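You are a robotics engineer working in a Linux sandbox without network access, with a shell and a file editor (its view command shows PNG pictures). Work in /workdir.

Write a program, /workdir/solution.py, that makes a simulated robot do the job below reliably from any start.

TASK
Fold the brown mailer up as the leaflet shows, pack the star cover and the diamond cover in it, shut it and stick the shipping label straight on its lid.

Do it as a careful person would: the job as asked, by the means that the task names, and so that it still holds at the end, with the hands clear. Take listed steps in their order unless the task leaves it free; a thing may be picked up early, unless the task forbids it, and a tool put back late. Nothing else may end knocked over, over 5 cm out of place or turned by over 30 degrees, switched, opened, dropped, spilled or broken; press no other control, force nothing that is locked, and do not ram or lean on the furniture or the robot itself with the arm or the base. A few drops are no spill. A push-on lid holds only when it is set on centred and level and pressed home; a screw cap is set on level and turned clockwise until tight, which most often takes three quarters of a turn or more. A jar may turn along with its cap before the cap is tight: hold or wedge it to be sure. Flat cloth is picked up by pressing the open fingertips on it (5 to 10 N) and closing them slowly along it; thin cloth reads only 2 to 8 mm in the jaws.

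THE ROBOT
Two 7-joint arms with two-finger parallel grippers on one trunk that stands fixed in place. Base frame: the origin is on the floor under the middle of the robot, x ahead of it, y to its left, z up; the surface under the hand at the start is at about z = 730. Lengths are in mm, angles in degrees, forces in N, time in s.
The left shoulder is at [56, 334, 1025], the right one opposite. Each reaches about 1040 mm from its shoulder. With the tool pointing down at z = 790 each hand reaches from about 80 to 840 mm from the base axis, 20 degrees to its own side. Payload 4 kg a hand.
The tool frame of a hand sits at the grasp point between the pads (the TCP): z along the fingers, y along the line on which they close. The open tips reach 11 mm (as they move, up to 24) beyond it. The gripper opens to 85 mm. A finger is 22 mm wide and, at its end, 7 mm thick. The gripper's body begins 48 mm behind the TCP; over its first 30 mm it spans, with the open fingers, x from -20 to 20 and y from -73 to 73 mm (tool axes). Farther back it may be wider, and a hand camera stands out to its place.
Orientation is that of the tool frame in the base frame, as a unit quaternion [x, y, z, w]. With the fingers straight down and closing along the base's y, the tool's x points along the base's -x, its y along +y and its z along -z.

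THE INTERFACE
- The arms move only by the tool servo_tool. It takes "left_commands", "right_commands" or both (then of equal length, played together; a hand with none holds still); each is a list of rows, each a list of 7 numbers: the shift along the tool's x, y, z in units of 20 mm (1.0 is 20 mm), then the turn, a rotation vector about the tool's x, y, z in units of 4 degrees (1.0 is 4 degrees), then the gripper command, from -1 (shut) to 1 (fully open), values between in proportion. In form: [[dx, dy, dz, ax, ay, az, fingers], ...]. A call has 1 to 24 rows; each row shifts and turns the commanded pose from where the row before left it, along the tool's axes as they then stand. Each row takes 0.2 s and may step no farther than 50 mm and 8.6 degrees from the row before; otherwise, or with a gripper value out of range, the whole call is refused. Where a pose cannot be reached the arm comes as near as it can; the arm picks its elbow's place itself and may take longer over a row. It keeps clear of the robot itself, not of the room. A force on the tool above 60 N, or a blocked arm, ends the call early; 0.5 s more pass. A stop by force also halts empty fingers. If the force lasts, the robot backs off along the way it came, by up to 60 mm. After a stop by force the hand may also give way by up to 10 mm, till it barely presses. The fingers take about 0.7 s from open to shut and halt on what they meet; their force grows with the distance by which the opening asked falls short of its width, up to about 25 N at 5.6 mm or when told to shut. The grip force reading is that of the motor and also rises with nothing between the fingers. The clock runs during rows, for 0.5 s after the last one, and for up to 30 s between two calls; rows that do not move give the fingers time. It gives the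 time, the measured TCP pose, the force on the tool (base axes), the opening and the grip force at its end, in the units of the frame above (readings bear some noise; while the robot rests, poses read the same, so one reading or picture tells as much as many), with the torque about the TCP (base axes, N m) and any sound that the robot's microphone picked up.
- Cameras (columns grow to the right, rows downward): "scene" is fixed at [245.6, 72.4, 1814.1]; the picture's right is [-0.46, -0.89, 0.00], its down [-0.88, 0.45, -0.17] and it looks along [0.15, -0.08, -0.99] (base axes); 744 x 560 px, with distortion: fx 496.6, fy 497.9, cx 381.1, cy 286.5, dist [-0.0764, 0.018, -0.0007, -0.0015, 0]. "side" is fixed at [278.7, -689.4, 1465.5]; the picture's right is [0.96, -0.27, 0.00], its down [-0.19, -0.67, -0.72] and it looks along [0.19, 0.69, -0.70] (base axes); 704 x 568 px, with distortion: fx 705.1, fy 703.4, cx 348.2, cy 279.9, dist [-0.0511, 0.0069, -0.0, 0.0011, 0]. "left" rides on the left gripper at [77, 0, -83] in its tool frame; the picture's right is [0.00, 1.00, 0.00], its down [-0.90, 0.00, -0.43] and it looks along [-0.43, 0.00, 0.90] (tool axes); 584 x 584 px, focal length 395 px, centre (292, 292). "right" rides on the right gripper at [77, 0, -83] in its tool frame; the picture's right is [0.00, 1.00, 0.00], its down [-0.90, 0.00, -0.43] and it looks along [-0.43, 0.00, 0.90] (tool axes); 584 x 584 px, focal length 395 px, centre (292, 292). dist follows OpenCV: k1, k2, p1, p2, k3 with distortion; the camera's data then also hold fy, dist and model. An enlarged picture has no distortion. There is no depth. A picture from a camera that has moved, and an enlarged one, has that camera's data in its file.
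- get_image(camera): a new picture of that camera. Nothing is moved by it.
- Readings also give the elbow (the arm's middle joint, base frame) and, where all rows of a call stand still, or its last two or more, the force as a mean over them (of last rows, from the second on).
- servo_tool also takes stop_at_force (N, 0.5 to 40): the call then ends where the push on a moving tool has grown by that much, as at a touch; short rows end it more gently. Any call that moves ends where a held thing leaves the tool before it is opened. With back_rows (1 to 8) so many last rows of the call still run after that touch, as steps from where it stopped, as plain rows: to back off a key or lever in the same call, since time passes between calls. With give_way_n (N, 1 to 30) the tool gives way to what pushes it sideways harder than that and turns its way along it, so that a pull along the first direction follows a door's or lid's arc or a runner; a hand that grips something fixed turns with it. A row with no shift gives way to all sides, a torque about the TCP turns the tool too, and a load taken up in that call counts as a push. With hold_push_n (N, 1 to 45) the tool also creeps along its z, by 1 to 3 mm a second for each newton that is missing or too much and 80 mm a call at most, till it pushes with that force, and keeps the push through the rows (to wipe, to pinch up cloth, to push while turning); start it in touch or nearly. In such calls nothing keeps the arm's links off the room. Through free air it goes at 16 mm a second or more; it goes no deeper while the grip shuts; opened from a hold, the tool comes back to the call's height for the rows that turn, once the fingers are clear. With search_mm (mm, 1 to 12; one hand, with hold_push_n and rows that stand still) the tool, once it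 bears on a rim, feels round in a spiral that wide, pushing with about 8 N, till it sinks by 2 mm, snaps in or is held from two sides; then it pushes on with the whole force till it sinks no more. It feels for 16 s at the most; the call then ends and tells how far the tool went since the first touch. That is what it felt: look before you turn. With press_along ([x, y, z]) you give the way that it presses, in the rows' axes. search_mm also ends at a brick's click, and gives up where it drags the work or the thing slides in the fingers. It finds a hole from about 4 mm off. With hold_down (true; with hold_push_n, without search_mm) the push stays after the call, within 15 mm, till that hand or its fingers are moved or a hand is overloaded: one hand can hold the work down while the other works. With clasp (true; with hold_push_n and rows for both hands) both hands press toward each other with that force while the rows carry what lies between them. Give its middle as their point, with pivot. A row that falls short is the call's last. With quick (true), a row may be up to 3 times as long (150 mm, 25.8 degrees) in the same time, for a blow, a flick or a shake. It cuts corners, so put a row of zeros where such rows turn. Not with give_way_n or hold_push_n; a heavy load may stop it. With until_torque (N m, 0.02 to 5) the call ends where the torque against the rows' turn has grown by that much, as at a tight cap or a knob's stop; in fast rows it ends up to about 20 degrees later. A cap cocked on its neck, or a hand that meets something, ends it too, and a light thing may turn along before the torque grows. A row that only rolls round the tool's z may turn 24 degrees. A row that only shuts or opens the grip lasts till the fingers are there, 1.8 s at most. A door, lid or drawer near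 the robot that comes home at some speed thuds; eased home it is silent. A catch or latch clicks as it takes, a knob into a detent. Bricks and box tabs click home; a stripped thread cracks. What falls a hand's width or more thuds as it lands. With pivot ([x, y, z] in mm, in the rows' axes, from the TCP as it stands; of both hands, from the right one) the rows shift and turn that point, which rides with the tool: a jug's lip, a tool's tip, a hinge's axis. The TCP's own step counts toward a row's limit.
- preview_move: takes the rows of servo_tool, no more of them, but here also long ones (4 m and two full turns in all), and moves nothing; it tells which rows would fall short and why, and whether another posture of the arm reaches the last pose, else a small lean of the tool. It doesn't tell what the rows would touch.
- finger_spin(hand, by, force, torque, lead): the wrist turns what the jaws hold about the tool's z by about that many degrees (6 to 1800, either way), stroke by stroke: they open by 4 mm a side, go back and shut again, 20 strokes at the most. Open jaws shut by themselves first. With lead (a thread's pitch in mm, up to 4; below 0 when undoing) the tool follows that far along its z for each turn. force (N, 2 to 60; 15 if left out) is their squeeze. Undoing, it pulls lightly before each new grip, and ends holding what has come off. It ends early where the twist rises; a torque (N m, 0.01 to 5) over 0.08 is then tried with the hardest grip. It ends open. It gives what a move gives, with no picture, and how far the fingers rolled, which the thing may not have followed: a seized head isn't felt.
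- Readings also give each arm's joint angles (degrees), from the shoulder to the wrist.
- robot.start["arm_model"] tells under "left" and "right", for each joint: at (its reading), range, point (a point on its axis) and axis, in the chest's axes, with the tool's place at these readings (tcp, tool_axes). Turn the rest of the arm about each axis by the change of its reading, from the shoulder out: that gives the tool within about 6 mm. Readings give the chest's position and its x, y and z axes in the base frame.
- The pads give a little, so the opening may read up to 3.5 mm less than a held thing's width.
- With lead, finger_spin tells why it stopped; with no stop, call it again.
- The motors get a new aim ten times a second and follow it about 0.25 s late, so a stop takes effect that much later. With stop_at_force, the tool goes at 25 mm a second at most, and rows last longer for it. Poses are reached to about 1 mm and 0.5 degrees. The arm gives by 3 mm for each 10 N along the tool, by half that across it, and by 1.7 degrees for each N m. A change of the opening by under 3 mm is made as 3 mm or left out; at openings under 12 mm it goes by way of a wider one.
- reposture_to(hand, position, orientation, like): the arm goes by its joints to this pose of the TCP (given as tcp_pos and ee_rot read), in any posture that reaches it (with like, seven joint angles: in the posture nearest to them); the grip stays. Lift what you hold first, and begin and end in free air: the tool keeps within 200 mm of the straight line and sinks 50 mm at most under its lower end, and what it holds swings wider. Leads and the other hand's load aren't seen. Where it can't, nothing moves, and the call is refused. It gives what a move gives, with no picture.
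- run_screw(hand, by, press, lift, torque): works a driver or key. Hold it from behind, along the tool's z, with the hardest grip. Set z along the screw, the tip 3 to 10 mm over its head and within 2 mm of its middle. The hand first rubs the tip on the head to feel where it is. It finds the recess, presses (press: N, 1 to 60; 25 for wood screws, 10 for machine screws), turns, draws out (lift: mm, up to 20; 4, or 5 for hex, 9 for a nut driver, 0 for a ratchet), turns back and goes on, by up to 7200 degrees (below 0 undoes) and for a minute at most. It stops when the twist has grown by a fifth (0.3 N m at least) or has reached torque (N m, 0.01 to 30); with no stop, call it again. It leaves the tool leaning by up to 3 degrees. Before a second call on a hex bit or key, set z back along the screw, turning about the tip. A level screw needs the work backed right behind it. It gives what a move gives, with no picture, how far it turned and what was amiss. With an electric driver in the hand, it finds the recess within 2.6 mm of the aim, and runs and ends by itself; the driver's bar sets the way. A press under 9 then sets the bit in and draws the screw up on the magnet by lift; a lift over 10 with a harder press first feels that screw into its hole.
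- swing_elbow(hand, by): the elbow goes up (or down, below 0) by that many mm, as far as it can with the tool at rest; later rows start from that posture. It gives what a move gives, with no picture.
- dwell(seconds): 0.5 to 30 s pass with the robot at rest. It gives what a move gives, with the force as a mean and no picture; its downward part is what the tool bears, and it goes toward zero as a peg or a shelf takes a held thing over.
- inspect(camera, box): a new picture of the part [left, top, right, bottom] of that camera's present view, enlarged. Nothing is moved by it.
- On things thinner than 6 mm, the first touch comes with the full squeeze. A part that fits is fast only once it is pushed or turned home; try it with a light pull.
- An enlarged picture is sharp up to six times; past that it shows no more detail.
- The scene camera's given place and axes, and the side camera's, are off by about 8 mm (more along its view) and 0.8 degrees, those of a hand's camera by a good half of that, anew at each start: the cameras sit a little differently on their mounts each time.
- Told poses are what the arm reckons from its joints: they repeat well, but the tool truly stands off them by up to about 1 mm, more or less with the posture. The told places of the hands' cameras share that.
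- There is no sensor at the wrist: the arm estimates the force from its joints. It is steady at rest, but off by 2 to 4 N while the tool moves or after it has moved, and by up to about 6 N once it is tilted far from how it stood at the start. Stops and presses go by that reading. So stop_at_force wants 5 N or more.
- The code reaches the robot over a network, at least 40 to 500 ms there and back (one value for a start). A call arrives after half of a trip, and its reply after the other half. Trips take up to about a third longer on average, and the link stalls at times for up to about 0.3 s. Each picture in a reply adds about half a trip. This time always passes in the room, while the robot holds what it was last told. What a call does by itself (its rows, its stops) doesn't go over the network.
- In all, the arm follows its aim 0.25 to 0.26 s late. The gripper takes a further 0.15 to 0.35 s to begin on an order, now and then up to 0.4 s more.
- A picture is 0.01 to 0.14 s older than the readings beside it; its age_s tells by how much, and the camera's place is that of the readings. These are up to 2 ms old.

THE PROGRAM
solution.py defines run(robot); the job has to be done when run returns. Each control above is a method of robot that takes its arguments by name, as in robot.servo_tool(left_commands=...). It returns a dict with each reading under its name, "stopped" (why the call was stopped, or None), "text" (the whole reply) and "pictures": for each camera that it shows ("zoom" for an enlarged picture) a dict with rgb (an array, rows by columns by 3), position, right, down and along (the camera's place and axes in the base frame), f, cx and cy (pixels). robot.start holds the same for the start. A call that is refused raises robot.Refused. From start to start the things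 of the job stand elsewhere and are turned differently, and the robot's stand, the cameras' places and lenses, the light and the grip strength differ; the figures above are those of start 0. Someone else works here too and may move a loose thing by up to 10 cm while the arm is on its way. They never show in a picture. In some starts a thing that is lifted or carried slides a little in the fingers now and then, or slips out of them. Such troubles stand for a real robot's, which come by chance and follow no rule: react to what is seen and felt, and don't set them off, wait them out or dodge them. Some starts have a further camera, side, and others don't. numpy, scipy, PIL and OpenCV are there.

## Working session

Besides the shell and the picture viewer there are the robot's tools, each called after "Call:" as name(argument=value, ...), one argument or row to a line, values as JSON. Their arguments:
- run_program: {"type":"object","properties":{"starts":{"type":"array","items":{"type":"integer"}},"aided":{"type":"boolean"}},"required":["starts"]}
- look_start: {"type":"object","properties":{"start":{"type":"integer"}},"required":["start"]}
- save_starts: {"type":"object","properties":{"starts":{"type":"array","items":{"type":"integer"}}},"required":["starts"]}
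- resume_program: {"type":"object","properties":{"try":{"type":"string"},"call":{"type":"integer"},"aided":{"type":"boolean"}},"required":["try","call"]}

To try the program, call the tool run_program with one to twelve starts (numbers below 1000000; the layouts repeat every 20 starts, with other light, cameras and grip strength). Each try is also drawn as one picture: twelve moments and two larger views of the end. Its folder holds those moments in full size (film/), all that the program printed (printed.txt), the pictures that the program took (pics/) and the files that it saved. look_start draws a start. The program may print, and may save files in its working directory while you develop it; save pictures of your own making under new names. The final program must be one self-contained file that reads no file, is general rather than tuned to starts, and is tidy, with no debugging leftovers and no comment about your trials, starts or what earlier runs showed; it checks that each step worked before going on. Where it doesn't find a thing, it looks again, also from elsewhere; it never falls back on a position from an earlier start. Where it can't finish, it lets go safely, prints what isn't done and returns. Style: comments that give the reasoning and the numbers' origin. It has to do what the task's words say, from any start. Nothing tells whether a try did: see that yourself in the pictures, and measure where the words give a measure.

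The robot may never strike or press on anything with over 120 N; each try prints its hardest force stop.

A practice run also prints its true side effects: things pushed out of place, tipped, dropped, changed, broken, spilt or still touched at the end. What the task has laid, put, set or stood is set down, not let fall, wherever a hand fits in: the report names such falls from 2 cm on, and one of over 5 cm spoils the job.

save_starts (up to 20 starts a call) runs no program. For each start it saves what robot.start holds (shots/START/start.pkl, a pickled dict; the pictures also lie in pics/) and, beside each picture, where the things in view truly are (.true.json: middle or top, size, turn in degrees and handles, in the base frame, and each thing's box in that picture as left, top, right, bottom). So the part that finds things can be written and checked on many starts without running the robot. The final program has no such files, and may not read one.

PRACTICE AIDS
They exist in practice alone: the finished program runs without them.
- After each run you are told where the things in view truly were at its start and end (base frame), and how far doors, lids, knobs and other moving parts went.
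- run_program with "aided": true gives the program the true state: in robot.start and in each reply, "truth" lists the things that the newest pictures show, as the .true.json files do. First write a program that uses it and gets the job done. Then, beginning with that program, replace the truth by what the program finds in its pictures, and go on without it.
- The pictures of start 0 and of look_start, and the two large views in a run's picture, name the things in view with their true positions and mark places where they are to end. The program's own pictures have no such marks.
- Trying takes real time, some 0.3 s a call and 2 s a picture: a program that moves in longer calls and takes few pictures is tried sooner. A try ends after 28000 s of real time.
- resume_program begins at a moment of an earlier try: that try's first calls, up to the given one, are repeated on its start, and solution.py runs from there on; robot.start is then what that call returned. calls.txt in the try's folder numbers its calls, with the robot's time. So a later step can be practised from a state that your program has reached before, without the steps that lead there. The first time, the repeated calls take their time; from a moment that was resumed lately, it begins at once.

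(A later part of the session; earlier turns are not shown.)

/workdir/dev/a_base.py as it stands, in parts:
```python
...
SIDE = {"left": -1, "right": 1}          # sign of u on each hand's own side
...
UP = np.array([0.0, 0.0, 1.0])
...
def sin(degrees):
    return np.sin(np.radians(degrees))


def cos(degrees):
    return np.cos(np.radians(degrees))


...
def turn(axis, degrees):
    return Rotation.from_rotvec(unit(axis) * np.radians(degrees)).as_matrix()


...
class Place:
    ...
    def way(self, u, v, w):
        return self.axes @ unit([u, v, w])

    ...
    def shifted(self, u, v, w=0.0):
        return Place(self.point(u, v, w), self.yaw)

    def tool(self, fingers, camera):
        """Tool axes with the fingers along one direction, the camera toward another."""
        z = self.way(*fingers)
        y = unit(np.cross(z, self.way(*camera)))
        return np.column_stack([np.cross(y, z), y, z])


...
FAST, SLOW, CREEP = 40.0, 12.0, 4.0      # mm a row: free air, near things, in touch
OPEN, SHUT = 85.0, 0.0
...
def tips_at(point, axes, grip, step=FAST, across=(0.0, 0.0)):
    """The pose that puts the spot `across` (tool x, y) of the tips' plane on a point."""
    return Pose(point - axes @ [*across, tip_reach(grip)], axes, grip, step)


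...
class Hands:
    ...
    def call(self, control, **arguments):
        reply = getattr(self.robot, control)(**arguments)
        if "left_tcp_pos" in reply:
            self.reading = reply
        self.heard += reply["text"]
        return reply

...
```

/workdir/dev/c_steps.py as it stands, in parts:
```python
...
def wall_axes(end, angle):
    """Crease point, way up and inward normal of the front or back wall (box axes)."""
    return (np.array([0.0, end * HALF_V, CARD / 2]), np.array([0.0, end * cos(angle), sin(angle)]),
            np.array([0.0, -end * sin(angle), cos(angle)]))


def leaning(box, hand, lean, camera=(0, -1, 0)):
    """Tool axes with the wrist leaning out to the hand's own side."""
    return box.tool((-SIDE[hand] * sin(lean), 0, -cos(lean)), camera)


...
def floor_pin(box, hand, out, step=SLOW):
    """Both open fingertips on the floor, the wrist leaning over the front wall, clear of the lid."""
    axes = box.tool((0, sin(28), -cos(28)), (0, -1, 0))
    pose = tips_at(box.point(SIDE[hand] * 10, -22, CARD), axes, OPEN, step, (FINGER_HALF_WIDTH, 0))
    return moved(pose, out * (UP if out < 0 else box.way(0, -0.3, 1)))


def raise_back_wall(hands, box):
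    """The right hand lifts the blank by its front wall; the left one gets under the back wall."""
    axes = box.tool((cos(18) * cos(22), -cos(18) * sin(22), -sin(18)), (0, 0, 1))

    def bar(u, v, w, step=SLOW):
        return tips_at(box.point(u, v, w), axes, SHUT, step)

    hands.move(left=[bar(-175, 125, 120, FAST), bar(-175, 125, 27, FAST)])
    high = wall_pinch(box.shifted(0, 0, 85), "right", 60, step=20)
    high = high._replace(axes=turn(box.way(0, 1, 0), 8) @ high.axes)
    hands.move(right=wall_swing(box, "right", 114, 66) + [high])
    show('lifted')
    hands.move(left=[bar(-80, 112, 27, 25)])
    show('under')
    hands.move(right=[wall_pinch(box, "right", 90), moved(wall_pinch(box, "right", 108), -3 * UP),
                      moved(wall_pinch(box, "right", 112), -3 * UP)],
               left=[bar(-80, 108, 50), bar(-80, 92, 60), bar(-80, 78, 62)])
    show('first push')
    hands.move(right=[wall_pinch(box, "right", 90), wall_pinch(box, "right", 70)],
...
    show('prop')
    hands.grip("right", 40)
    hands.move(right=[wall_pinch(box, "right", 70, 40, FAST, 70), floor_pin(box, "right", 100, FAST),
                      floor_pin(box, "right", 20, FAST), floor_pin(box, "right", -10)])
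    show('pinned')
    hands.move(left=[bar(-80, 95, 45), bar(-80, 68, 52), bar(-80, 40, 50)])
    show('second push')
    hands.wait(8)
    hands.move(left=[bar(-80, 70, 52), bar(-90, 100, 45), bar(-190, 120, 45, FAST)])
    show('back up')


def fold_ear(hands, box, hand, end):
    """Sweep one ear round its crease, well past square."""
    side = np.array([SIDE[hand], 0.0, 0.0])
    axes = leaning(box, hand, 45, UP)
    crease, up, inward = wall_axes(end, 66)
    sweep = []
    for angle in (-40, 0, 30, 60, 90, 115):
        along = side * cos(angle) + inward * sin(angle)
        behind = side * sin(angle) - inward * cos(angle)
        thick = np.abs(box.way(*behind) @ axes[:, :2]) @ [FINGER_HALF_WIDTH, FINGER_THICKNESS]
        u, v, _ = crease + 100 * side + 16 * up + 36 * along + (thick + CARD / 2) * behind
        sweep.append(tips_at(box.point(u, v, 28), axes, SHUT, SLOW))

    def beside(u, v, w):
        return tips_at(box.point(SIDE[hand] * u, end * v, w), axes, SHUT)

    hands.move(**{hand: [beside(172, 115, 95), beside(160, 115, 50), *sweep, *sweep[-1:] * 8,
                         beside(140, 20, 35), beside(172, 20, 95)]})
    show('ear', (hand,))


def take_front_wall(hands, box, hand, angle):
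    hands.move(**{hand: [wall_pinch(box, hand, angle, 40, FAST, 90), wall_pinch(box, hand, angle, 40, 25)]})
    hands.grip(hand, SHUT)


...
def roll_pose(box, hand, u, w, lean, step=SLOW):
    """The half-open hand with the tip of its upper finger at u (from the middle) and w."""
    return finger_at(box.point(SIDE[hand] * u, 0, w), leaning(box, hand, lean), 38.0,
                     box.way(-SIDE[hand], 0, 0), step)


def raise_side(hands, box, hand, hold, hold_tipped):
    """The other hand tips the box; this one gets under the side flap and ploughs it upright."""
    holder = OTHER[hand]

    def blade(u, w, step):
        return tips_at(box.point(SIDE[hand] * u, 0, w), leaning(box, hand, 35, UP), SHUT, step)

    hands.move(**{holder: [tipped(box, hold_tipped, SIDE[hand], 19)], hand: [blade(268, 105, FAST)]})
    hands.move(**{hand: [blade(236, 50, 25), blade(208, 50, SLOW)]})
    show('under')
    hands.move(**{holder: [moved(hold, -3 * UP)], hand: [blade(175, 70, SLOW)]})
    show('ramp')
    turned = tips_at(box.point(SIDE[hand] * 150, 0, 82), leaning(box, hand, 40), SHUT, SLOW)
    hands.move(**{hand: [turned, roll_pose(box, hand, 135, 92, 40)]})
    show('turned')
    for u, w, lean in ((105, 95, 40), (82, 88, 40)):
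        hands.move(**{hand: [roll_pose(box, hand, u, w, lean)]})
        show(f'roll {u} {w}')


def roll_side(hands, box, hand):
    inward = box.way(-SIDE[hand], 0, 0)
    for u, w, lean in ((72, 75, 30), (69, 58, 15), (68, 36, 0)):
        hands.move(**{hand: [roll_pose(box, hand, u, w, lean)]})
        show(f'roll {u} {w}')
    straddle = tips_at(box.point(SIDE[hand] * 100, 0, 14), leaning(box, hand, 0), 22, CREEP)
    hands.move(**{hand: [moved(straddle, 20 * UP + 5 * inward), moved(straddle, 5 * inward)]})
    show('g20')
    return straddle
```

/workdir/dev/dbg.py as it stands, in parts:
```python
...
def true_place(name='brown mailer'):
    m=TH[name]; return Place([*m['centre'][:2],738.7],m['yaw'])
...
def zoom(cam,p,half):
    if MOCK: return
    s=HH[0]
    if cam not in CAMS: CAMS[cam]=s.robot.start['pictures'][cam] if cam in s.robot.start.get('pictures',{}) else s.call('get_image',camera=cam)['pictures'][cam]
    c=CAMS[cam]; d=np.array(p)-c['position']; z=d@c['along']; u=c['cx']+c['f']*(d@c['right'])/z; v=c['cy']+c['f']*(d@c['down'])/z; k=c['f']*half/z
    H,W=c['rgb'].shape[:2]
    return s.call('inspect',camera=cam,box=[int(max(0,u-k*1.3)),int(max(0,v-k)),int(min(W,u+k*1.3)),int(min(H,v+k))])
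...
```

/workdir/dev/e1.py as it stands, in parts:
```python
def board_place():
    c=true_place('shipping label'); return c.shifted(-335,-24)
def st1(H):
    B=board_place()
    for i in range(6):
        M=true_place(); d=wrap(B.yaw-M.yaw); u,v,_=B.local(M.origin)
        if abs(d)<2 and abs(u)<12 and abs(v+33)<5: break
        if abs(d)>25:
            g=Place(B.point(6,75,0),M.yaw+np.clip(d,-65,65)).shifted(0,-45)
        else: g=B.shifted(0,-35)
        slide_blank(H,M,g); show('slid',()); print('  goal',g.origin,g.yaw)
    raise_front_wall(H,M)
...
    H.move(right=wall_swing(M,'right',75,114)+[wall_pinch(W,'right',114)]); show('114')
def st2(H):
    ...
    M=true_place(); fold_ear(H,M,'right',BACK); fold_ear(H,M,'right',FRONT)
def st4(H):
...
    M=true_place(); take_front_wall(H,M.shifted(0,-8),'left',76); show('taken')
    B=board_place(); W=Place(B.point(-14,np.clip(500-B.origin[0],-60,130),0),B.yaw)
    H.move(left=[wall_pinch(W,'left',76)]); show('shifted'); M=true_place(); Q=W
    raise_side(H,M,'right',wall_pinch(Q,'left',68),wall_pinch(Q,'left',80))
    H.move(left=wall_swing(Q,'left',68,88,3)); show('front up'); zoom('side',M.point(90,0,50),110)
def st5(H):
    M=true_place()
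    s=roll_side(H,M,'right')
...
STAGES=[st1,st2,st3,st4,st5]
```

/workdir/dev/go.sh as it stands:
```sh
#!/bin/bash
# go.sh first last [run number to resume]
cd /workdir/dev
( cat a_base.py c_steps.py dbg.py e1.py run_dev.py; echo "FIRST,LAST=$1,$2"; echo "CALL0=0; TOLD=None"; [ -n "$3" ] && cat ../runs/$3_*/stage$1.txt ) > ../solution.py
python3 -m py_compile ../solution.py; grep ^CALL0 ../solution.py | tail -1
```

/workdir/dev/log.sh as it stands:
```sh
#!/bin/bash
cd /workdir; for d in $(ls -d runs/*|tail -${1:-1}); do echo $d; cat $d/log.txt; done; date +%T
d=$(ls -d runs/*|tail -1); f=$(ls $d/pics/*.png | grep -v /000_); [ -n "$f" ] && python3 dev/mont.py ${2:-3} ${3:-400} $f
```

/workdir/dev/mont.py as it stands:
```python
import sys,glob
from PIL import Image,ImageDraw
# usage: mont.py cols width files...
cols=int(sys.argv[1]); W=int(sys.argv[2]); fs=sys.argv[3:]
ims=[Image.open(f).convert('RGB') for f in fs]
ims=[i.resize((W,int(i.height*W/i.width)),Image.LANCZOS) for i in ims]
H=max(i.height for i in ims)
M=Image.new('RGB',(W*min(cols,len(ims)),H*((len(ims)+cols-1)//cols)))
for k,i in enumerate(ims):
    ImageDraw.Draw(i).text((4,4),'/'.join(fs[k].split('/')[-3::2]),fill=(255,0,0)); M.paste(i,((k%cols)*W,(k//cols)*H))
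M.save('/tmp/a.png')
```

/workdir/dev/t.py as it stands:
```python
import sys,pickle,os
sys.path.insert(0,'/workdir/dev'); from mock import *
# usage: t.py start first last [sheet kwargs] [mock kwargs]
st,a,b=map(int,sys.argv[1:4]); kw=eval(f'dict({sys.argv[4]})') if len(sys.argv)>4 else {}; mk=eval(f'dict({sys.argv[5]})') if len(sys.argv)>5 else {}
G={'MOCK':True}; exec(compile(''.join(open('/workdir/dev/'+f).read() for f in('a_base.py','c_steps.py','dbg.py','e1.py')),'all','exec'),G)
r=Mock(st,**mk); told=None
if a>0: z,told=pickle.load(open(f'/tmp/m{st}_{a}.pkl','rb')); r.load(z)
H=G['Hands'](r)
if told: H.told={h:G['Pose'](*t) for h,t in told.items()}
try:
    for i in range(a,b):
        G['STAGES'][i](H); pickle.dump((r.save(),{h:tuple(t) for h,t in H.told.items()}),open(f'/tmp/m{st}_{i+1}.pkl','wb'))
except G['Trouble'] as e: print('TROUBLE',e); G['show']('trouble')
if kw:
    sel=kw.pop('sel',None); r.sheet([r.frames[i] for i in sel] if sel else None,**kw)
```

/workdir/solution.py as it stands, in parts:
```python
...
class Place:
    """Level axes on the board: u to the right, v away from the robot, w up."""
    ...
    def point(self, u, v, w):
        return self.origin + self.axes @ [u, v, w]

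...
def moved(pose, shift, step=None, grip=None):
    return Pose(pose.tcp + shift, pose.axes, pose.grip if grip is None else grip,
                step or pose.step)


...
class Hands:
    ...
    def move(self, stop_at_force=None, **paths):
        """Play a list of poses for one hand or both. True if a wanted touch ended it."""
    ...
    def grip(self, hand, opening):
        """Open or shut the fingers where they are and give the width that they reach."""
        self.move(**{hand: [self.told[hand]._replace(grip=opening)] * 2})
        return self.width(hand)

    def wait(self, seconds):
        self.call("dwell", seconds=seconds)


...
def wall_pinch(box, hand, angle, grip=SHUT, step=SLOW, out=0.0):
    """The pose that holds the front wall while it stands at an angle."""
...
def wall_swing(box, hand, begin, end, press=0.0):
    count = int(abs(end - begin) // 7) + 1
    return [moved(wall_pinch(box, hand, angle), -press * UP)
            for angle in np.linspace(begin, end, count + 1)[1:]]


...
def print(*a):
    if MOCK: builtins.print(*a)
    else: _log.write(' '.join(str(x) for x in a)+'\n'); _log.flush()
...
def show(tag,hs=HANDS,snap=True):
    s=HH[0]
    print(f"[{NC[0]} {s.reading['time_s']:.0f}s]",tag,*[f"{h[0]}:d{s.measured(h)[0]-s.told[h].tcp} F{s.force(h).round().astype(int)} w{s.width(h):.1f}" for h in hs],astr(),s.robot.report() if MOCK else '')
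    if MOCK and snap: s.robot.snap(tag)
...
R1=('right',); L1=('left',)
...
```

```bash
/workdir/dev/log.sh 1 2 500
```

```text
runs/016_start3
[33 106s] taken l:d[ 1.9 -0.2  2.5] F[-3  1  3] w2.7 r:d[0.8 0.1 0.4] F[-1  3  1] w0.0 M[467, -32, 740] -94.0 t0 bw=64 fw=76 lbe=63 lfe=63 lwt=1 rbe=61 rfe=62 riw=1 rwt=1 
[34 108s] shifted l:d[1.3 0.6 0.9] F[-3 -3 -1] w2.7 r:d[0.8 0.1 0.4] F[-1  3  1] w0.0 M[501, -16, 741] -90.0 t0 bw=60 fw=76 lbe=63 lfe=63 lwt=1 rbe=61 rfe=62 riw=1 rwt=1 
[36 112s] under l:d[1.6 0.4 1.4] F[-4 -1  3] w2.7 r:d[-0.4 -1.   0.4] F[-2  1  0] w0.0 M[502, -10, 773] -90.0 t19 bw=60 fw=80 lbe=63 lfe=63 low=19 lwt=1 rbe=61 rfe=62 riw=1 rwt=1 
[37 113s] ramp l:d[2.  1.2 4.3] F[-3  2  9] w2.7 r:d[ 0.2 -0.7  1.4] F[-2  0  0] w0.0 M[503, -14, 740] -90.0 t0 bw=60 fw=67 lbe=63 lfe=63 low=6 lwt=1 rbe=61 rfe=66 riw=6 row=45 rwt=8 
[38 117s] turned l:d[2.  0.8 4.2] F[-3  2  9] w2.7 r:d[-0.3 -1.4  0.8] F[0 1 1] w37.7 M[503, -15, 740] -90.0 t0 bw=60 fw=67 lbe=63 lfe=63 low=6 lwt=1 rbe=78 rfe=80 riw=5 row=70 rwt=6 
[39 118s] roll 105 95 l:d[2.  0.8 4.2] F[-3  1  8] w2.7 r:d[-0.5 -1.   0.5] F[-2  0  1] w38.1 M[503, -15, 741] -90.0 t0 bw=60 fw=67 lbe=63 lfe=63 low=6 lwt=1 rbe=88 rfe=88 riw=5 row=87 rwt=6 
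[40 119s] roll 82 88 l:d[2.  0.8 4.2] F[-3  2  7] w2.7 r:d[ 0.2 -1.1  1.9] F[-2  0  2] w38.1 M[503, -15, 740] -90.0 t0 bw=60 fw=67 lbe=63 lfe=63 low=6 lwt=1 rbe=103 rfe=108 riw=11 row=97 rwt=14 
[41 121s] front up l:d[1.7 0.8 4.7] F[-3  1  9] w2.7 r:d[-0.2 -1.6  1.2] F[-2 -1  1] w38.1 M[502, -15, 741] -90.0 t0 bw=60 fw=88 lbe=63 lfe=63 low=6 lwt=1 rbe=93 rfe=90 riw=12 row=90 rwt=28 
--- stage 4 ends at call 43
[44 122s] roll 72 75 l:d[1.8 0.8 4.7] F[-3  2  7] w2.7 r:d[-0.6 -1.7  2.2] F[-2 -3  4] w38.8 M[502, -15, 740] -90.0 t0 bw=60 fw=88 lbe=63 lfe=63 low=6 lwt=1 rbe=97 rfe=90 riw=17 row=90 rwt=53 
[45 124s] roll 69 58 l:d[1.8 0.8 4.6] F[-3  2  8] w2.7 r:d[-0.6  1.   5.8] F[-2 -2 10] w39.4 M[502, -15, 740] -90.0 t0 bw=60 fw=88 lbe=63 lfe=63 low=6 lwt=1 rbe=94 rfe=90 riw=74 row=90 rwt=30 
[46 126s] roll 68 36 l:d[1.8 0.8 4.6] F[-3  1  7] w2.7 r:d[-0.5  0.5 12.7] F[-4 -2 24] w44.9 M[502, -15, 740] -90.0 t0 bw=59 fw=88 lbe=63 lfe=63 low=6 lwt=1 rbe=89 rfe=89 riw=105 row=89 rwt=16 
[47 128s] g20 l:d[ 2.2 -1.   4.7] F[-4 -2  7] w2.7 r:d[0.3 1.9 6.4] F[-1  3 10] w47.3 M[502, -17, 740] -90.0 t0 bw=60 fw=88 lbe=63 lfe=63 low=6 lwt=1 rbe=88 rfe=89 riw=102 row=88 rwt=21 
[49 130s] squeezed l:d[ 2.2 -1.1  4.7] F[-4 -2  7] w2.7 r:d[0.2 6.5 6.5] F[ 1 10 10] w46.9 M[502, -17, 740] -90.0 t0 bw=60 fw=88 lbe=63 lfe=63 low=6 lwt=1 rbe=88 rfe=89 riw=101 row=88 rwt=22 
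--- stage 5 ends at call 51
14:47:59
```

View /tmp/a.png

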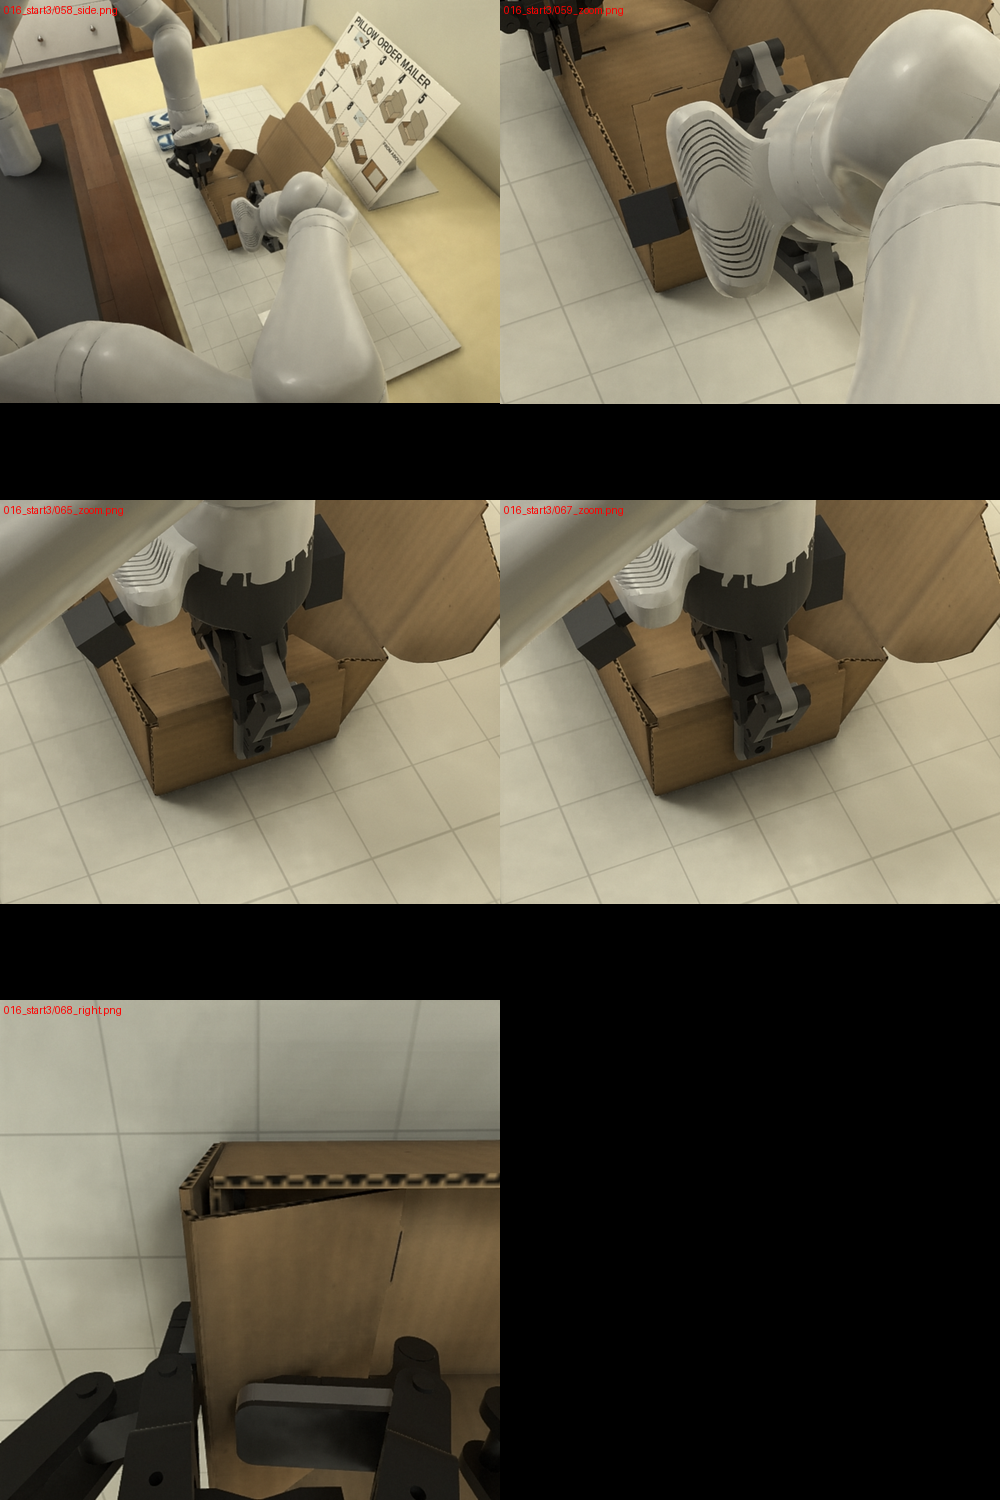

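```bash
cd /workdir/dev
./go.sh 0 1; cat >> ../solution.py <<'EOF'
CALL0=8
def _f(H):
    B=board_place(); W=Place(B.point(-10,np.clip(470-B.origin[0],-60,50),0),B.yaw); H.told['right']=wall_pinch(W,'right',114); a0=114
    H.move(left=[moved(H.told['left'],W.axes@[-100,0,0])])
    for a in (126,138,150):
        H.move(right=wall_swing(W,'right',a0,a,3)); show(f'{a}',R1); print(H.reading['right_wrist_torque']); H.wait(10); show('held',R1)
        H.move(right=wall_swing(W,'right',a,80)); H.grip('right',40); show('free',R1); H.wait(5); show('later',()); H.grip('right',0); a0=80
    H.move(right=wall_swing(W,'right',80,66)); H.wait(10); show('66',R1); H.move(right=wall_swing(W,'right',66,74)); H.grip('right',40); show('free',R1)
STAGES[0]=_f
EOF
```

```text
CALL0=0; TOLD=None
```

Call:
resume_program(
  try="015_start3",
  call=8,
  aided=true,
)

```text
start 3: the program ran to its end; ended at 74 s after 14 calls; force stops 0; side effects: po box front is still touched; picture: runs/017_start3/film.png
truly, at the start (base frame, mm): brown mailer middle [447.0, -30.0, 740.0], turned -90.0 degrees; star cover middle [477.0, 260.0, 748.0], turned -90.0 degrees; brown mailer inside top [451.0, -30.0, 742.0], turned -90.0 degrees; diamond cover middle [477.0, 350.0, 748.0], turned -90.0 degrees; shipping label middle [471.0, -365.0, 814.0], turned -90.0 degrees; brown mailer right back ear middle [535.0, -155.0, 740.0], turned to 0.0 degrees (shut 90.0, open 0.0); brown mailer left inner wall middle [447.0, 174.0, 740.0], turned to 0.0 degrees (shut 90.0, open 0.0); brown mailer left wall top middle [447.0, 140.0, 740.0], turned to 0.0 degrees (shut 90.0, open 0.0); brown mailer right outer wall middle [447.0, -165.0, 740.0], turned to -0.0 degrees (shut 90.0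, open 0.0); brown mailer left back ear middle [535.0, 95.0, 740.0], turned to 0.0 degrees (shut 90.0, open 0.0); brown mailer right lid wing middle [624.0, -145.0, 740.0], turned to 0.0 degrees (shut 90.0, open 0.0); brown mailer left outer wall middle [447.0, 105.0, 740.0], turned to -0.0 degrees (shut 90.0, open 0.0); brown mailer right wall top middle [447.0, -200.0, 740.0], turned to 0.0 degrees (shut 90.0, open 0.0); brown mailer back wall middle [536.0, -30.0, 740.0], turned to -0.0 degrees (shut 90.0, open 0.0); white work board middle [532.0, -30.0, 734.0], turned -90.0 degrees; brown mailer right inner wall middle [447.0, -234.0, 740.0], turned to 0.0 degrees (shut 90.0, open 0.0)
truly, at the end (base frame, mm): brown mailer middle [472.0, -20.0, 740.0], turned -89.0 degrees; star cover middle [477.0, 260.0, 748.0], turned -90.0 degrees; brown mailer inside top [476.0, -20.0, 742.0], turned -89.0 degrees; diamond cover middle [477.0, 350.0, 748.0], turned -90.0 degrees; shipping label middle [471.0, -365.0, 814.0], turned -90.0 degrees; brown mailer front wall middle [439.0, -20.0, 760.0], turned to 140.4 degrees (shut 90.0, open 0.0); white work board middle [532.0, -30.0, 734.0], turned -90.0 degrees; brown mailer left front ear middle [435.0, 105.0, 762.0], turned to -6.5 degrees (shut 90.0, open 0.0); brown mailer back wall middle [562.0, -19.0, 740.0], turned to 0.0 degrees (shut 90.0, open 0.0); brown mailer left outer wall middle [471.0, 115.0, 740.0], turned to 0.0 degrees (shut 90.0, open 0.0); brown mailer left inner wall middle [470.0, 184.0, 741.0], turned to -0.0 degrees (shut 90.0, open 0.0); brown mailer left back ear middle [559.0, 106.0, 741.0], turned to 0.2 degrees (shut 90.0, open 0.0); brown mailer left wall top middle [471.0, 150.0, 740.0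], turned to 0.1 degrees (shut 90.0, open 0.0); brown mailer right front ear middle [438.0, -146.0, 762.0], turned to -6.5 degrees (shut 90.0, open 0.0); brown mailer right outer wall middle [474.0, -155.0, 740.0], turned to 0.0 degrees (shut 90.0, open 0.0); brown mailer right back ear middle [561.0, -145.0, 741.0], turned to 0.1 degrees (shut 90.0, open 0.0)
truly, parts that move: brown mailer right back ear turns from 90 (shut) to 0 (open) degrees: 0 at the start, 0 to 0.1 on the way, 0.1 at the end; brown mailer left inner wall turns from 90 (shut) to 0 (open) degrees: 0 at the start, 0 to 0 on the way, -0 at the end; brown mailer left wall top turns from 90 (shut) to 0 (open) degrees: 0 at the start, 0 to 0.1 on the way, 0.1 at the end; brown mailer right outer wall turns from 90 (shut) to 0 (open) degrees: -0 at the start, -0.1 to -0 on the way, 0 at the end; brown mailer left back ear turns from 90 (shut) to 0 (open) degrees: 0 at the start, 0 to 0.2 on the way, 0.2 at the end; brown mailer right lid wing turns from 90 (shut) to 0 (open) degrees: 0 at the start, 0 to 0 on the way, 0 at the end; brown mailer left outer wall turns from 90 (shut) to 0 (open) degrees: -0 at the start, -0 to 0.2 on the way, 0 at the end; brown mailer right wall top turns from 90 (shut) to 0 (open) degrees: 0 at the start, 0 to 0.1 on the way, 0.1 at the end
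```

```bash
/workdir/dev/log.sh 1 2 500
```

```text
runs/017_start3
[10 25s] 126 r:d[ 0.2 -0.1  4. ] F[ 0 -1  6] w3.1 M[471, -21, 740] -89.0 t0 fw=126 
[-0.13, -0.09, 0.36]
[11 36s] held r:d[0.2 0.  4. ] F[0 0 6] w3.1 M[471, -21, 740] -89.0 t0 fw=126 
[13 40s] free r:d[-0.3 -0.2  0.9] F[1 1 0] w40.1 M[471, -21, 741] -90.0 t0 fw=74 
[14 45s] later M[471, -21, 741] -90.0 t0 fw=74 
[16 50s] 138 r:d[1.5 0.2 5. ] F[2 0 5] w3.1 M[472, -21, 740] -89.0 t0 fw=137 lfe=-2 rfe=-2 
[-0.11, 0.05, 0.22]
[17 60s] held r:d[1.5 0.2 4.8] F[3 0 4] w2.7 M[472, -21, 740] -90.0 t0 fw=137 lfe=-4 rfe=-4 
[19 64s] free r:d[-0.  -0.6  1.5] F[1 1 0] w40.1 M[470, -21, 741] -90.0 t0 fw=80 lfe=-1 rfe=-1 
[20 70s] later M[470, -21, 741] -90.0 t0 fw=80 lfe=-1 rfe=-1 
  ! 22 right hand out of reach, approached as far as the arm can: row 11 (row 11: joint 6 at its end (1 is at the shoulder); short by 6.0 mm and 6.0 degrees)
Traceback (most recent call last):
  File "solution.py", line 491, in run
    STAGES[i](H); print(f'--- stage {i+1} ends at call {NC[0]}')
    ~~~~~~~~~^^^
  File "solution.py", line 501, in _f
    H.move(right=wall_swing(W,'right',a0,a,3)); show(f'{a}',R1); print(H.reading['right_wrist_torque']); H.wait(10); show('held',R1)
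    ~~~~~~^^^^^^^^^^^^^^^^^^^^^^^^^^^^^^^^^^^^
  File "solution.py", line 199, in move
    raise Trouble(stopped or "a hand could not reach its pose")
<run_path>.Trouble: a hand could not reach its pose

[22 74s] error l:d[0.4 0.  0.4] F[-3 -1  0] w50.0 r:d[0. 0. 0.] F[2 2 4] w2.7 M[473, -20, 740] -89.0 t0 fw=140 lfe=-6 rfe=-6 
15:10:36ls: cannot access 'runs/017_start3/pics/*.png': No such file or directory
```

```bash
cd /workdir/dev
python3 - <<'EOF'
s=open('c_steps.py').read()
i=s.index("def raise_back_wall"); j=s.index("def fold_ear")
s=s[:i]+'''def raise_back_wall(hands, box):
    """The right hand lifts the blank by its front wall; the left one gets under the back wall."""

    def bar(u, v, w, behind=22, above=18, step=SLOW):
        axes = box.tool((cos(above) * cos(behind), -cos(above) * sin(behind), -sin(above)), UP)
        return tips_at(box.point(u, v, w), axes, SHUT, step)

    hands.move(left=[bar(-185, 125, 120, step=FAST), bar(-185, 125, 27, step=FAST)])
    hands.wait(6)
    high = wall_pinch(box.shifted(0, 0, 80), "right", 68, step=20)
    high = high._replace(axes=turn(box.way(0, 1, 0), 10) @ high.axes)
    hands.move(right=wall_swing(box, "right", 137, 80) + [high])
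    show('lifted')
    hands.move(left=[bar(-80, 112, 27, step=25)])
    show('under')
    hands.move(right=[wall_pinch(box, "right", 98), moved(wall_pinch(box, "right", 120), -3 * UP),
                      moved(wall_pinch(box, "right", 128), -3 * UP)],
               left=[bar(-80, 108, 50), bar(-80, 92, 60), bar(-80, 78, 62, 26)])
    show('first push')
    hands.move(right=[wall_pinch(box, "right", 105), wall_pinch(box, "right", 82)],
               left=[bar(-80, 100, 45), bar(-80, 114, 27)])
    show('prop')
    hands.grip("right", 40)
    hands.move(right=[wall_pinch(box, "right", 82, 40, FAST, 70), floor_pin(box, "right", 100, FAST),
                      floor_pin(box, "right", 20, FAST), floor_pin(box, "right", -12)])
    show('pinned')
    hands.move(left=[bar(-80, 95, 45), bar(-80, 68, 52, 30, 20), bar(-78, 44, 53, 35, 28),
                     bar(-75, 28, 46, 35, 36), bar(-75, 20, 40, 35, 40)])
    show('second push')
    hands.wait(10)
    hands.move(left=[bar(-78, 44, 55, 35, 28), bar(-80, 75, 52, 30, 20), bar(-90, 95, 48),
                     bar(-190, 120, 48, step=FAST)])
    show('back up')


'''+s[j:]
s=s.replace("wall_axes(end, 66)","wall_axes(end, 82)").replace("(-40, 0, 30, 60, 90, 115)","(-35, 0, 30, 60, 90, 118)")
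s=s.replace("hands.move(**{hand: [beside(172, 115, 95), beside(160, 115, 50),","hands.move(**{hand: [beside(172, 105, 95), beside(160, 105, 50),")
s=s.replace("leaning(box, hand, lean), 38.0,","leaning(box, hand, lean), 48.0,")
s=s.replace("roll_pose(box, hand, 135, 92, 40)]","roll_pose(box, hand, 135, 100, 40)]").replace("((105, 95, 40), (82, 88, 40))","((105, 110, 40), (80, 102, 40))")
i=s.index("def roll_side")
s=s[:i]+'''def straddle(box, hand, grip, w, step=SLOW):
    """Upright hand astride a side wall, its outer pad on the wall's outside."""
    u = min(100.0, 105.5 - grip / 2)
    return tips_at(box.point(SIDE[hand] * u, 0, w), leaning(box, hand, 0), grip, step)


def roll_side(hands, box, hand):
    for u, w, lean in ((64, 82, 28), (59, 62, 10)):
        hands.move(**{hand: [roll_pose(box, hand, u, w, lean)]})
        show(f'roll {u} {w}', (hand,))
    for grip, w in ((48, 50), (34, 42), (22, 36), (22, 18), (SHUT, 18)):
        hands.move(**{hand: [hands.told[hand]._replace(grip=grip), straddle(box, hand, grip, w, 6)]})
        show(f'g{grip} w{w}', (hand,))
'''
open('c_steps.py','w').write(s)
s=open('e1.py').read()
s=s.replace("B.point(-10,np.clip(470","B.point(-14,np.clip(480").replace("H.move(right=wall_swing(M,'right',75,114)+[wall_pinch(W,'right',114)]); show('114')","H.move(right=[wall_pinch(W,'right',75)]+wall_swing(W,'right',75,137,3)); show('137')")
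i=s.index("def st4"); j=s.index("STAGES")
s=s[:i]+'''def st4(H):
    M=true_place(); H.move(left=[floor_pin(M,'left',15),floor_pin(M,'left',100,FAST)],right=[tips_at(M.point(250,0,130),leaning(M,'right',35,UP),SHUT)]); show('free',())
    M=true_place(); take_front_wall(H,M,'left',78); show('taken')
    raise_side(H,M,'right',wall_pinch(M,'left',74),wall_pinch(M,'left',84))
    H.move(left=wall_swing(M,'left',74,88,3)); show('front up')
def st5(H):
    M=true_place()
    roll_side(H,M,'right'); H.grip('right',SHUT); show('squeezed'); zoom('side',M.point(90,0,50),110); H.call('get_image',camera='right')
'''+s[j:]
open('e1.py','w').write(s)
EOF
python3 t.py 3 0 5 | cut -c1-230; ./go.sh 0 5
```

```text
[1 4s] slid M[414, -30, 740] -90.0 t0  
      touch Lfin+/low:7 Lfin-/low:6 Lpad+/low:7 Lpad-/low:6 Rfin+/row:6 Rfin-/row:6 Rpad+/row:6 Rpad-/row:6
  goal [412.  -30.  738.7] -90.0
[2 8s] ready l:d[0.  1.1 9.6] F[ 0 -7 34] w50.4 r:d[ 0.  0. -0.] F[0 0 0] w64.0 M[414, -30, 740] -90.0 t0  
[3 12s] pushed l:d[0.2 2.2 9.6] F[ 1 -2 33] w50.9 r:d[-1.2  0.   1. ] F[-5  0  2] w64.6 M[414, -30, 740] -89.8 t0 fw=73 
      touch Rpad-/fw:9
[5 16s] pinched l:d[ 0.  -0.1 -0.1] F[0 0 0] w50.0 r:d[-0.1  0.   1. ] F[0 0 3] w2.4 M[414, -30, 740] -90.0 t0 fw=74 
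      WARN {'HANDS CLOSE': (18, 'L.cam', 'R.coupler+')}
[6 19s] 137 l:d[0. 0. 0.] F[0 0 0] w50.0 r:d[-0.4 -0.  10.6] F[-16   0  45] w15.4 M[495, -16, 740] -90.1 t0 fw=116 
[9 31s] lifted l:d[ 0. -0.  0.] F[0 0 0] w0.0 r:d[ 0.   0.1 -0.3] F[ 0  0 -1] w0.5 M[487, -9, 822] -90.4 t14 bw=-4 fw=58 low=-1 l=-2 row=-1 
      touch Rfol-/fw:13 Rlin-/fw:22
[10 32s] under l:d[-0.   0.1  0. ] F[0 0 0] w0.0 r:d[ 0.  -0.  -0.2] F[ 0  0 -1] w1.0 M[486, -10, 829] -90.4 t13 bw=-2 fw=60 low=-1 l=-1 row=-1 
      touch Lcou-/llw:1 Rlin+/fw:48 Rlin-/fw:30
[11 35s] first push l:d[ 2.2  1.2 -1.1] F[10  3 -7] w0.0 r:d[-1.9 -0.6  2.2] F[-11  -3  11] w5.4 M[509, -18, 748] -90.8 t6 bw=97 fw=115 lbe=6 llw=6 low=-1 l=-29 rfe=-1 row=2 tf=-6 
      touch Lcou+/lbe:2 Lcou-/llw:1 Lfin+/bw:2 Lfol+/bw:11 Lfol+/lbe:7 Lfol+/llw:11 Llin-/llw:4 Rvis/llw:1 Rwri/tf:1
[12 37s] prop l:d[-0.  0.  0.] F[0 0 0] w0.0 r:d[-0.1 -0.  -0. ] F[0 0 0] w2.5 M[490, -17, 753] -90.1 t12 bw=51 fw=70 lbe=6 llw=3 
      touch Lfol+/bw:9 Lfol+/llw:7 Llin+/llw:1 Rlin-/fw:25 Rvis/llw:1 Rwri/tf:1
[14 43s] pinned l:d[-0.  0.  0.] F[0 0 0] w0.0 r:d[-2.6 -0.  11.6] F[ 0  0 36] w85.4 M[489, -17, 740] -90.2 t0 bw=48 fw=68 lbe=6 l=-2 
      touch Llin+/llw:0 Rpad-/fw:0
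[15 46s] second push l:d[6.6 4.3 7.4] F[24  6 23] w0.0 r:d[-4.9 -0.1 11.6] F[-12  -1  34] w85.4 M[483, -16, 740] -87.3 t0 bw=115 fw=68 lbe=2 
      touch Lfin+/bw:34 Lfol+/bw:6 Lfol+/llw:2
[17 59s] back up l:d[-0.1 -0.1  0. ] F[0 0 0] w0.0 r:d[-3.  -0.  11.5] F[-2  0 36] w85.4 M[479, -16, 740] -85.3 t0 bw=66 fw=68 lbe=6 
      touch Lcou+/llw:0 Lfin+/bw:31 Lfin+/lid:2 Rblo/lid:0
[20 67s] ear l:d[-0.  -0.1 -0.1] F[0 0 0] w0.0 M[479, -16, 740] -85.3 t0 bw=66 fw=68 lbe=61 
      touch Lfin+/lbe:2 Lfin-/lbe:3 Lfol+/lbe:2
[22 75s] ear l:d[ 0.  -0.1 -0.1] F[0 0 0] w0.0 M[479, -16, 740] -85.3 t0 bw=66 fw=68 lbe=61 lfe=61 
      touch Lfin+/lfe:3 Lfin-/lfe:2 Lfol-/lfe:1
[24 81s] swapped l:d[-2.3 -0.1  9.6] F[ 0  0 30] w85.4 r:d[ 0. -0. -0.] F[0 0 0] w0.0 M[476, -17, 740] -85.0 t0 bw=66 fw=68 lbe=61 lfe=61 
[26 88s] ear r:d[-0.   0.1 -0.1] F[0 0 0] w0.0 M[476, -17, 740] -85.0 t0 bw=66 fw=68 lbe=61 lfe=61 rbe=61 
      touch Rfin+/rbe:3 Rfin-/rbe:4 Rfol-/rbe:2
[28 96s] ear r:d[ 0.   0.1 -0.1] F[0 0 0] w0.0 M[476, -17, 740] -85.0 t0 bw=66 fw=68 lbe=61 lfe=61 rbe=61 rfe=61 
      touch Rfin+/rfe:2 Rfin-/rfe:3 Rfol+/rfe:1
[29 97s] free M[476, -17, 740] -85.0 t0 bw=66 fw=68 lbe=61 lfe=61 rbe=61 rfe=61 
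[31 102s] taken l:d[-0.1  0.   0.3] F[0 0 1] w2.2 r:d[-0. -0.  0.] F[0 0 0] w0.0 M[476, -17, 740] -85.0 t0 bw=66 fw=78 lbe=61 lfe=61 rbe=61 rfe=61 
[33 105s] under l:d[-0.   0.1  0.2] F[0 0 1] w2.5 r:d[-0. -0.  0.] F[0 0 0] w0.0 M[476, -7, 765] -84.4 t12 bw=66 fw=81 lbe=61 lfe=61 low=12 l=-1 rbe=61 rfe=61 riw=2 row=2 rwt=2 
      touch Rfin+/riw:0
[34 106s] ramp l:d[-0.1  0.3  0.3] F[0 2 1] w2.5 r:d[ 0.  -0.3 -0.1] F[ 0 -2  0] w0.0 M[476, -16, 741] -84.7 t1 bw=65 fw=73 lbe=61 lfe=61 rbe=62 rfe=69 riw=11 row=42 rwt=13 
      touch Rfin+/riw:1 Rfin-/riw:2 Rfol+/riw:1
[35 110s] turned l:d[-0.   0.3  0.1] F[0 2 0] w2.5 r:d[ 0.  -0.4  0.1] F[ 0 -2  0] w47.9 M[475, -17, 743] -85.1 t1 bw=62 fw=74 lbe=61 lfe=61 low=1 l=-1 rbe=73 rfe=78 riw=16 row=60 rwt=23 
      touch Rfin+/riw:3 Rfin-/riw:0 Rfol+/riw:2
[36 111s] roll 105 110 l:d[-0.   0.2 -0.1] F[0 1 0] w2.5 r:d[ 0.  -0.5  0.3] F[ 0 -1  1] w48.0 M[475, -17, 742] -85.2 t1 bw=64 fw=73 lbe=61 lfe=61 l=-1 rbe=71 rfe=76 riw=32 row=55 rwt=38 
      touch Rfin+/riw:2
[37 112s] roll 80 102 l:d[-0.1  0.5 -0.4] F[-1  3 -1] w2.5 r:d[ 0.2 -1.6  2. ] F[ 1 -4  6] w48.2 M[475, -15, 741] -84.9 t0 bw=62 fw=74 lbe=61 lfe=61 l=-1 rbe=75 rfe=80 riw=30 row=64 rwt=46 
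      touch Rfin+/riw:1 Rfin-/riw:4 Rpad+/riw:1 Rpad-/riw:4
[38 113s] front up l:d[-0.4  0.7 -0. ] F[-2  4  0] w2.5 r:d[ 0.3 -1.5  1.9] F[ 1 -4  6] w48.2 M[476, -14, 741] -85.0 t1 bw=62 fw=88 lbe=61 lfe=61 l=-1 rbe=75 rfe=87 riw=31 row=64 rwt=46 
      touch Rfin-/riw:5 Rpad-/riw:4
[39 114s] roll 64 82 r:d[ 0.5 -3.9  8.7] F[  2 -10  25] w48.7 M[476, -14, 741] -84.9 t1 bw=62 fw=88 lbe=61 lfe=61 l=-1 rbe=78 rfe=87 riw=23 row=66 rwt=77 
      touch Rfin-/riw:27 Rpad-/riw:4
[40 115s] roll 59 62 r:d[ 0.4 -2.6 12.4] F[ 1 -9 34] w49.7 M[476, -13, 741] -84.9 t1 bw=63 fw=88 lbe=61 lfe=61 l=-1 rbe=77 rfe=87 riw=30 row=66 rwt=73 
      touch Rfin-/riw:28
[41 116s] g48 w50 r:d[ 0.2 -1.6 15.1] F[  1 -10  42] w50.7 M[476, -13, 741] -84.8 t1 bw=63 fw=88 lbe=61 lfe=61 l=-1 rbe=78 rfe=87 riw=30 row=66 rwt=74 
      touch Rfin-/riw:16
[42 117s] g34 w42 r:d[ 0.1 -0.6 21.6] F[ 1 -6 60] w44.0 M[476, -13, 742] -84.9 t1 bw=64 fw=88 lbe=61 lfe=61 l=-1 rbe=75 rfe=87 riw=34 row=63 rwt=71 
      touch Rfin-/riw:17 Rpad+/riw:18
[43 118s] g22 w36 r:d[ 0.2 -1.5 24.6] F[  1 -11  69] w42.4 M[476, -13, 742] -85.0 t1 bw=65 fw=88 lbe=61 lfe=61 rbe=72 rfe=86 riw=27 row=57 rwt=79 
      touch Rfin-/riw:16 Rpad+/riw:15
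[44 120s] g22 w18 r:d[ 1.3 -6.4 13. ] F[  7 -37  37] w71.8 M[475, -7, 743] -84.4 t2 bw=78 fw=88 lbe=61 lfe=61 rbe=61 rfe=80 riw=8 row=26 rwt=109 
      touch Rfin-/riw:19 Rpad+/riw:8
[45 120s] g0.0 w18 r:d[-0.   0.3  1.5] F[0 2 4] w2.1 M[476, -12, 741] -84.8 t1 bw=66 fw=88 lbe=61 lfe=61 rbe=87 rfe=88 riw=75 row=9 rwt=96 
      touch Rfin-/riw:6
[46 121s] squeezed l:d[ 0.  -0.3 -0.7] F[ 0 -1 -2] w2.4 r:d[-0.1  0.2  1.5] F[0 1 4] w2.1 M[476, -12, 741] -84.8 t1 bw=66 fw=88 lbe=61 lfe=61 rbe=86 rfe=88 riw=76 row=9 rwt=95 
      touch Rfin-/riw:2 Rpad-/riw:2
CALL0=0; TOLD=None
```

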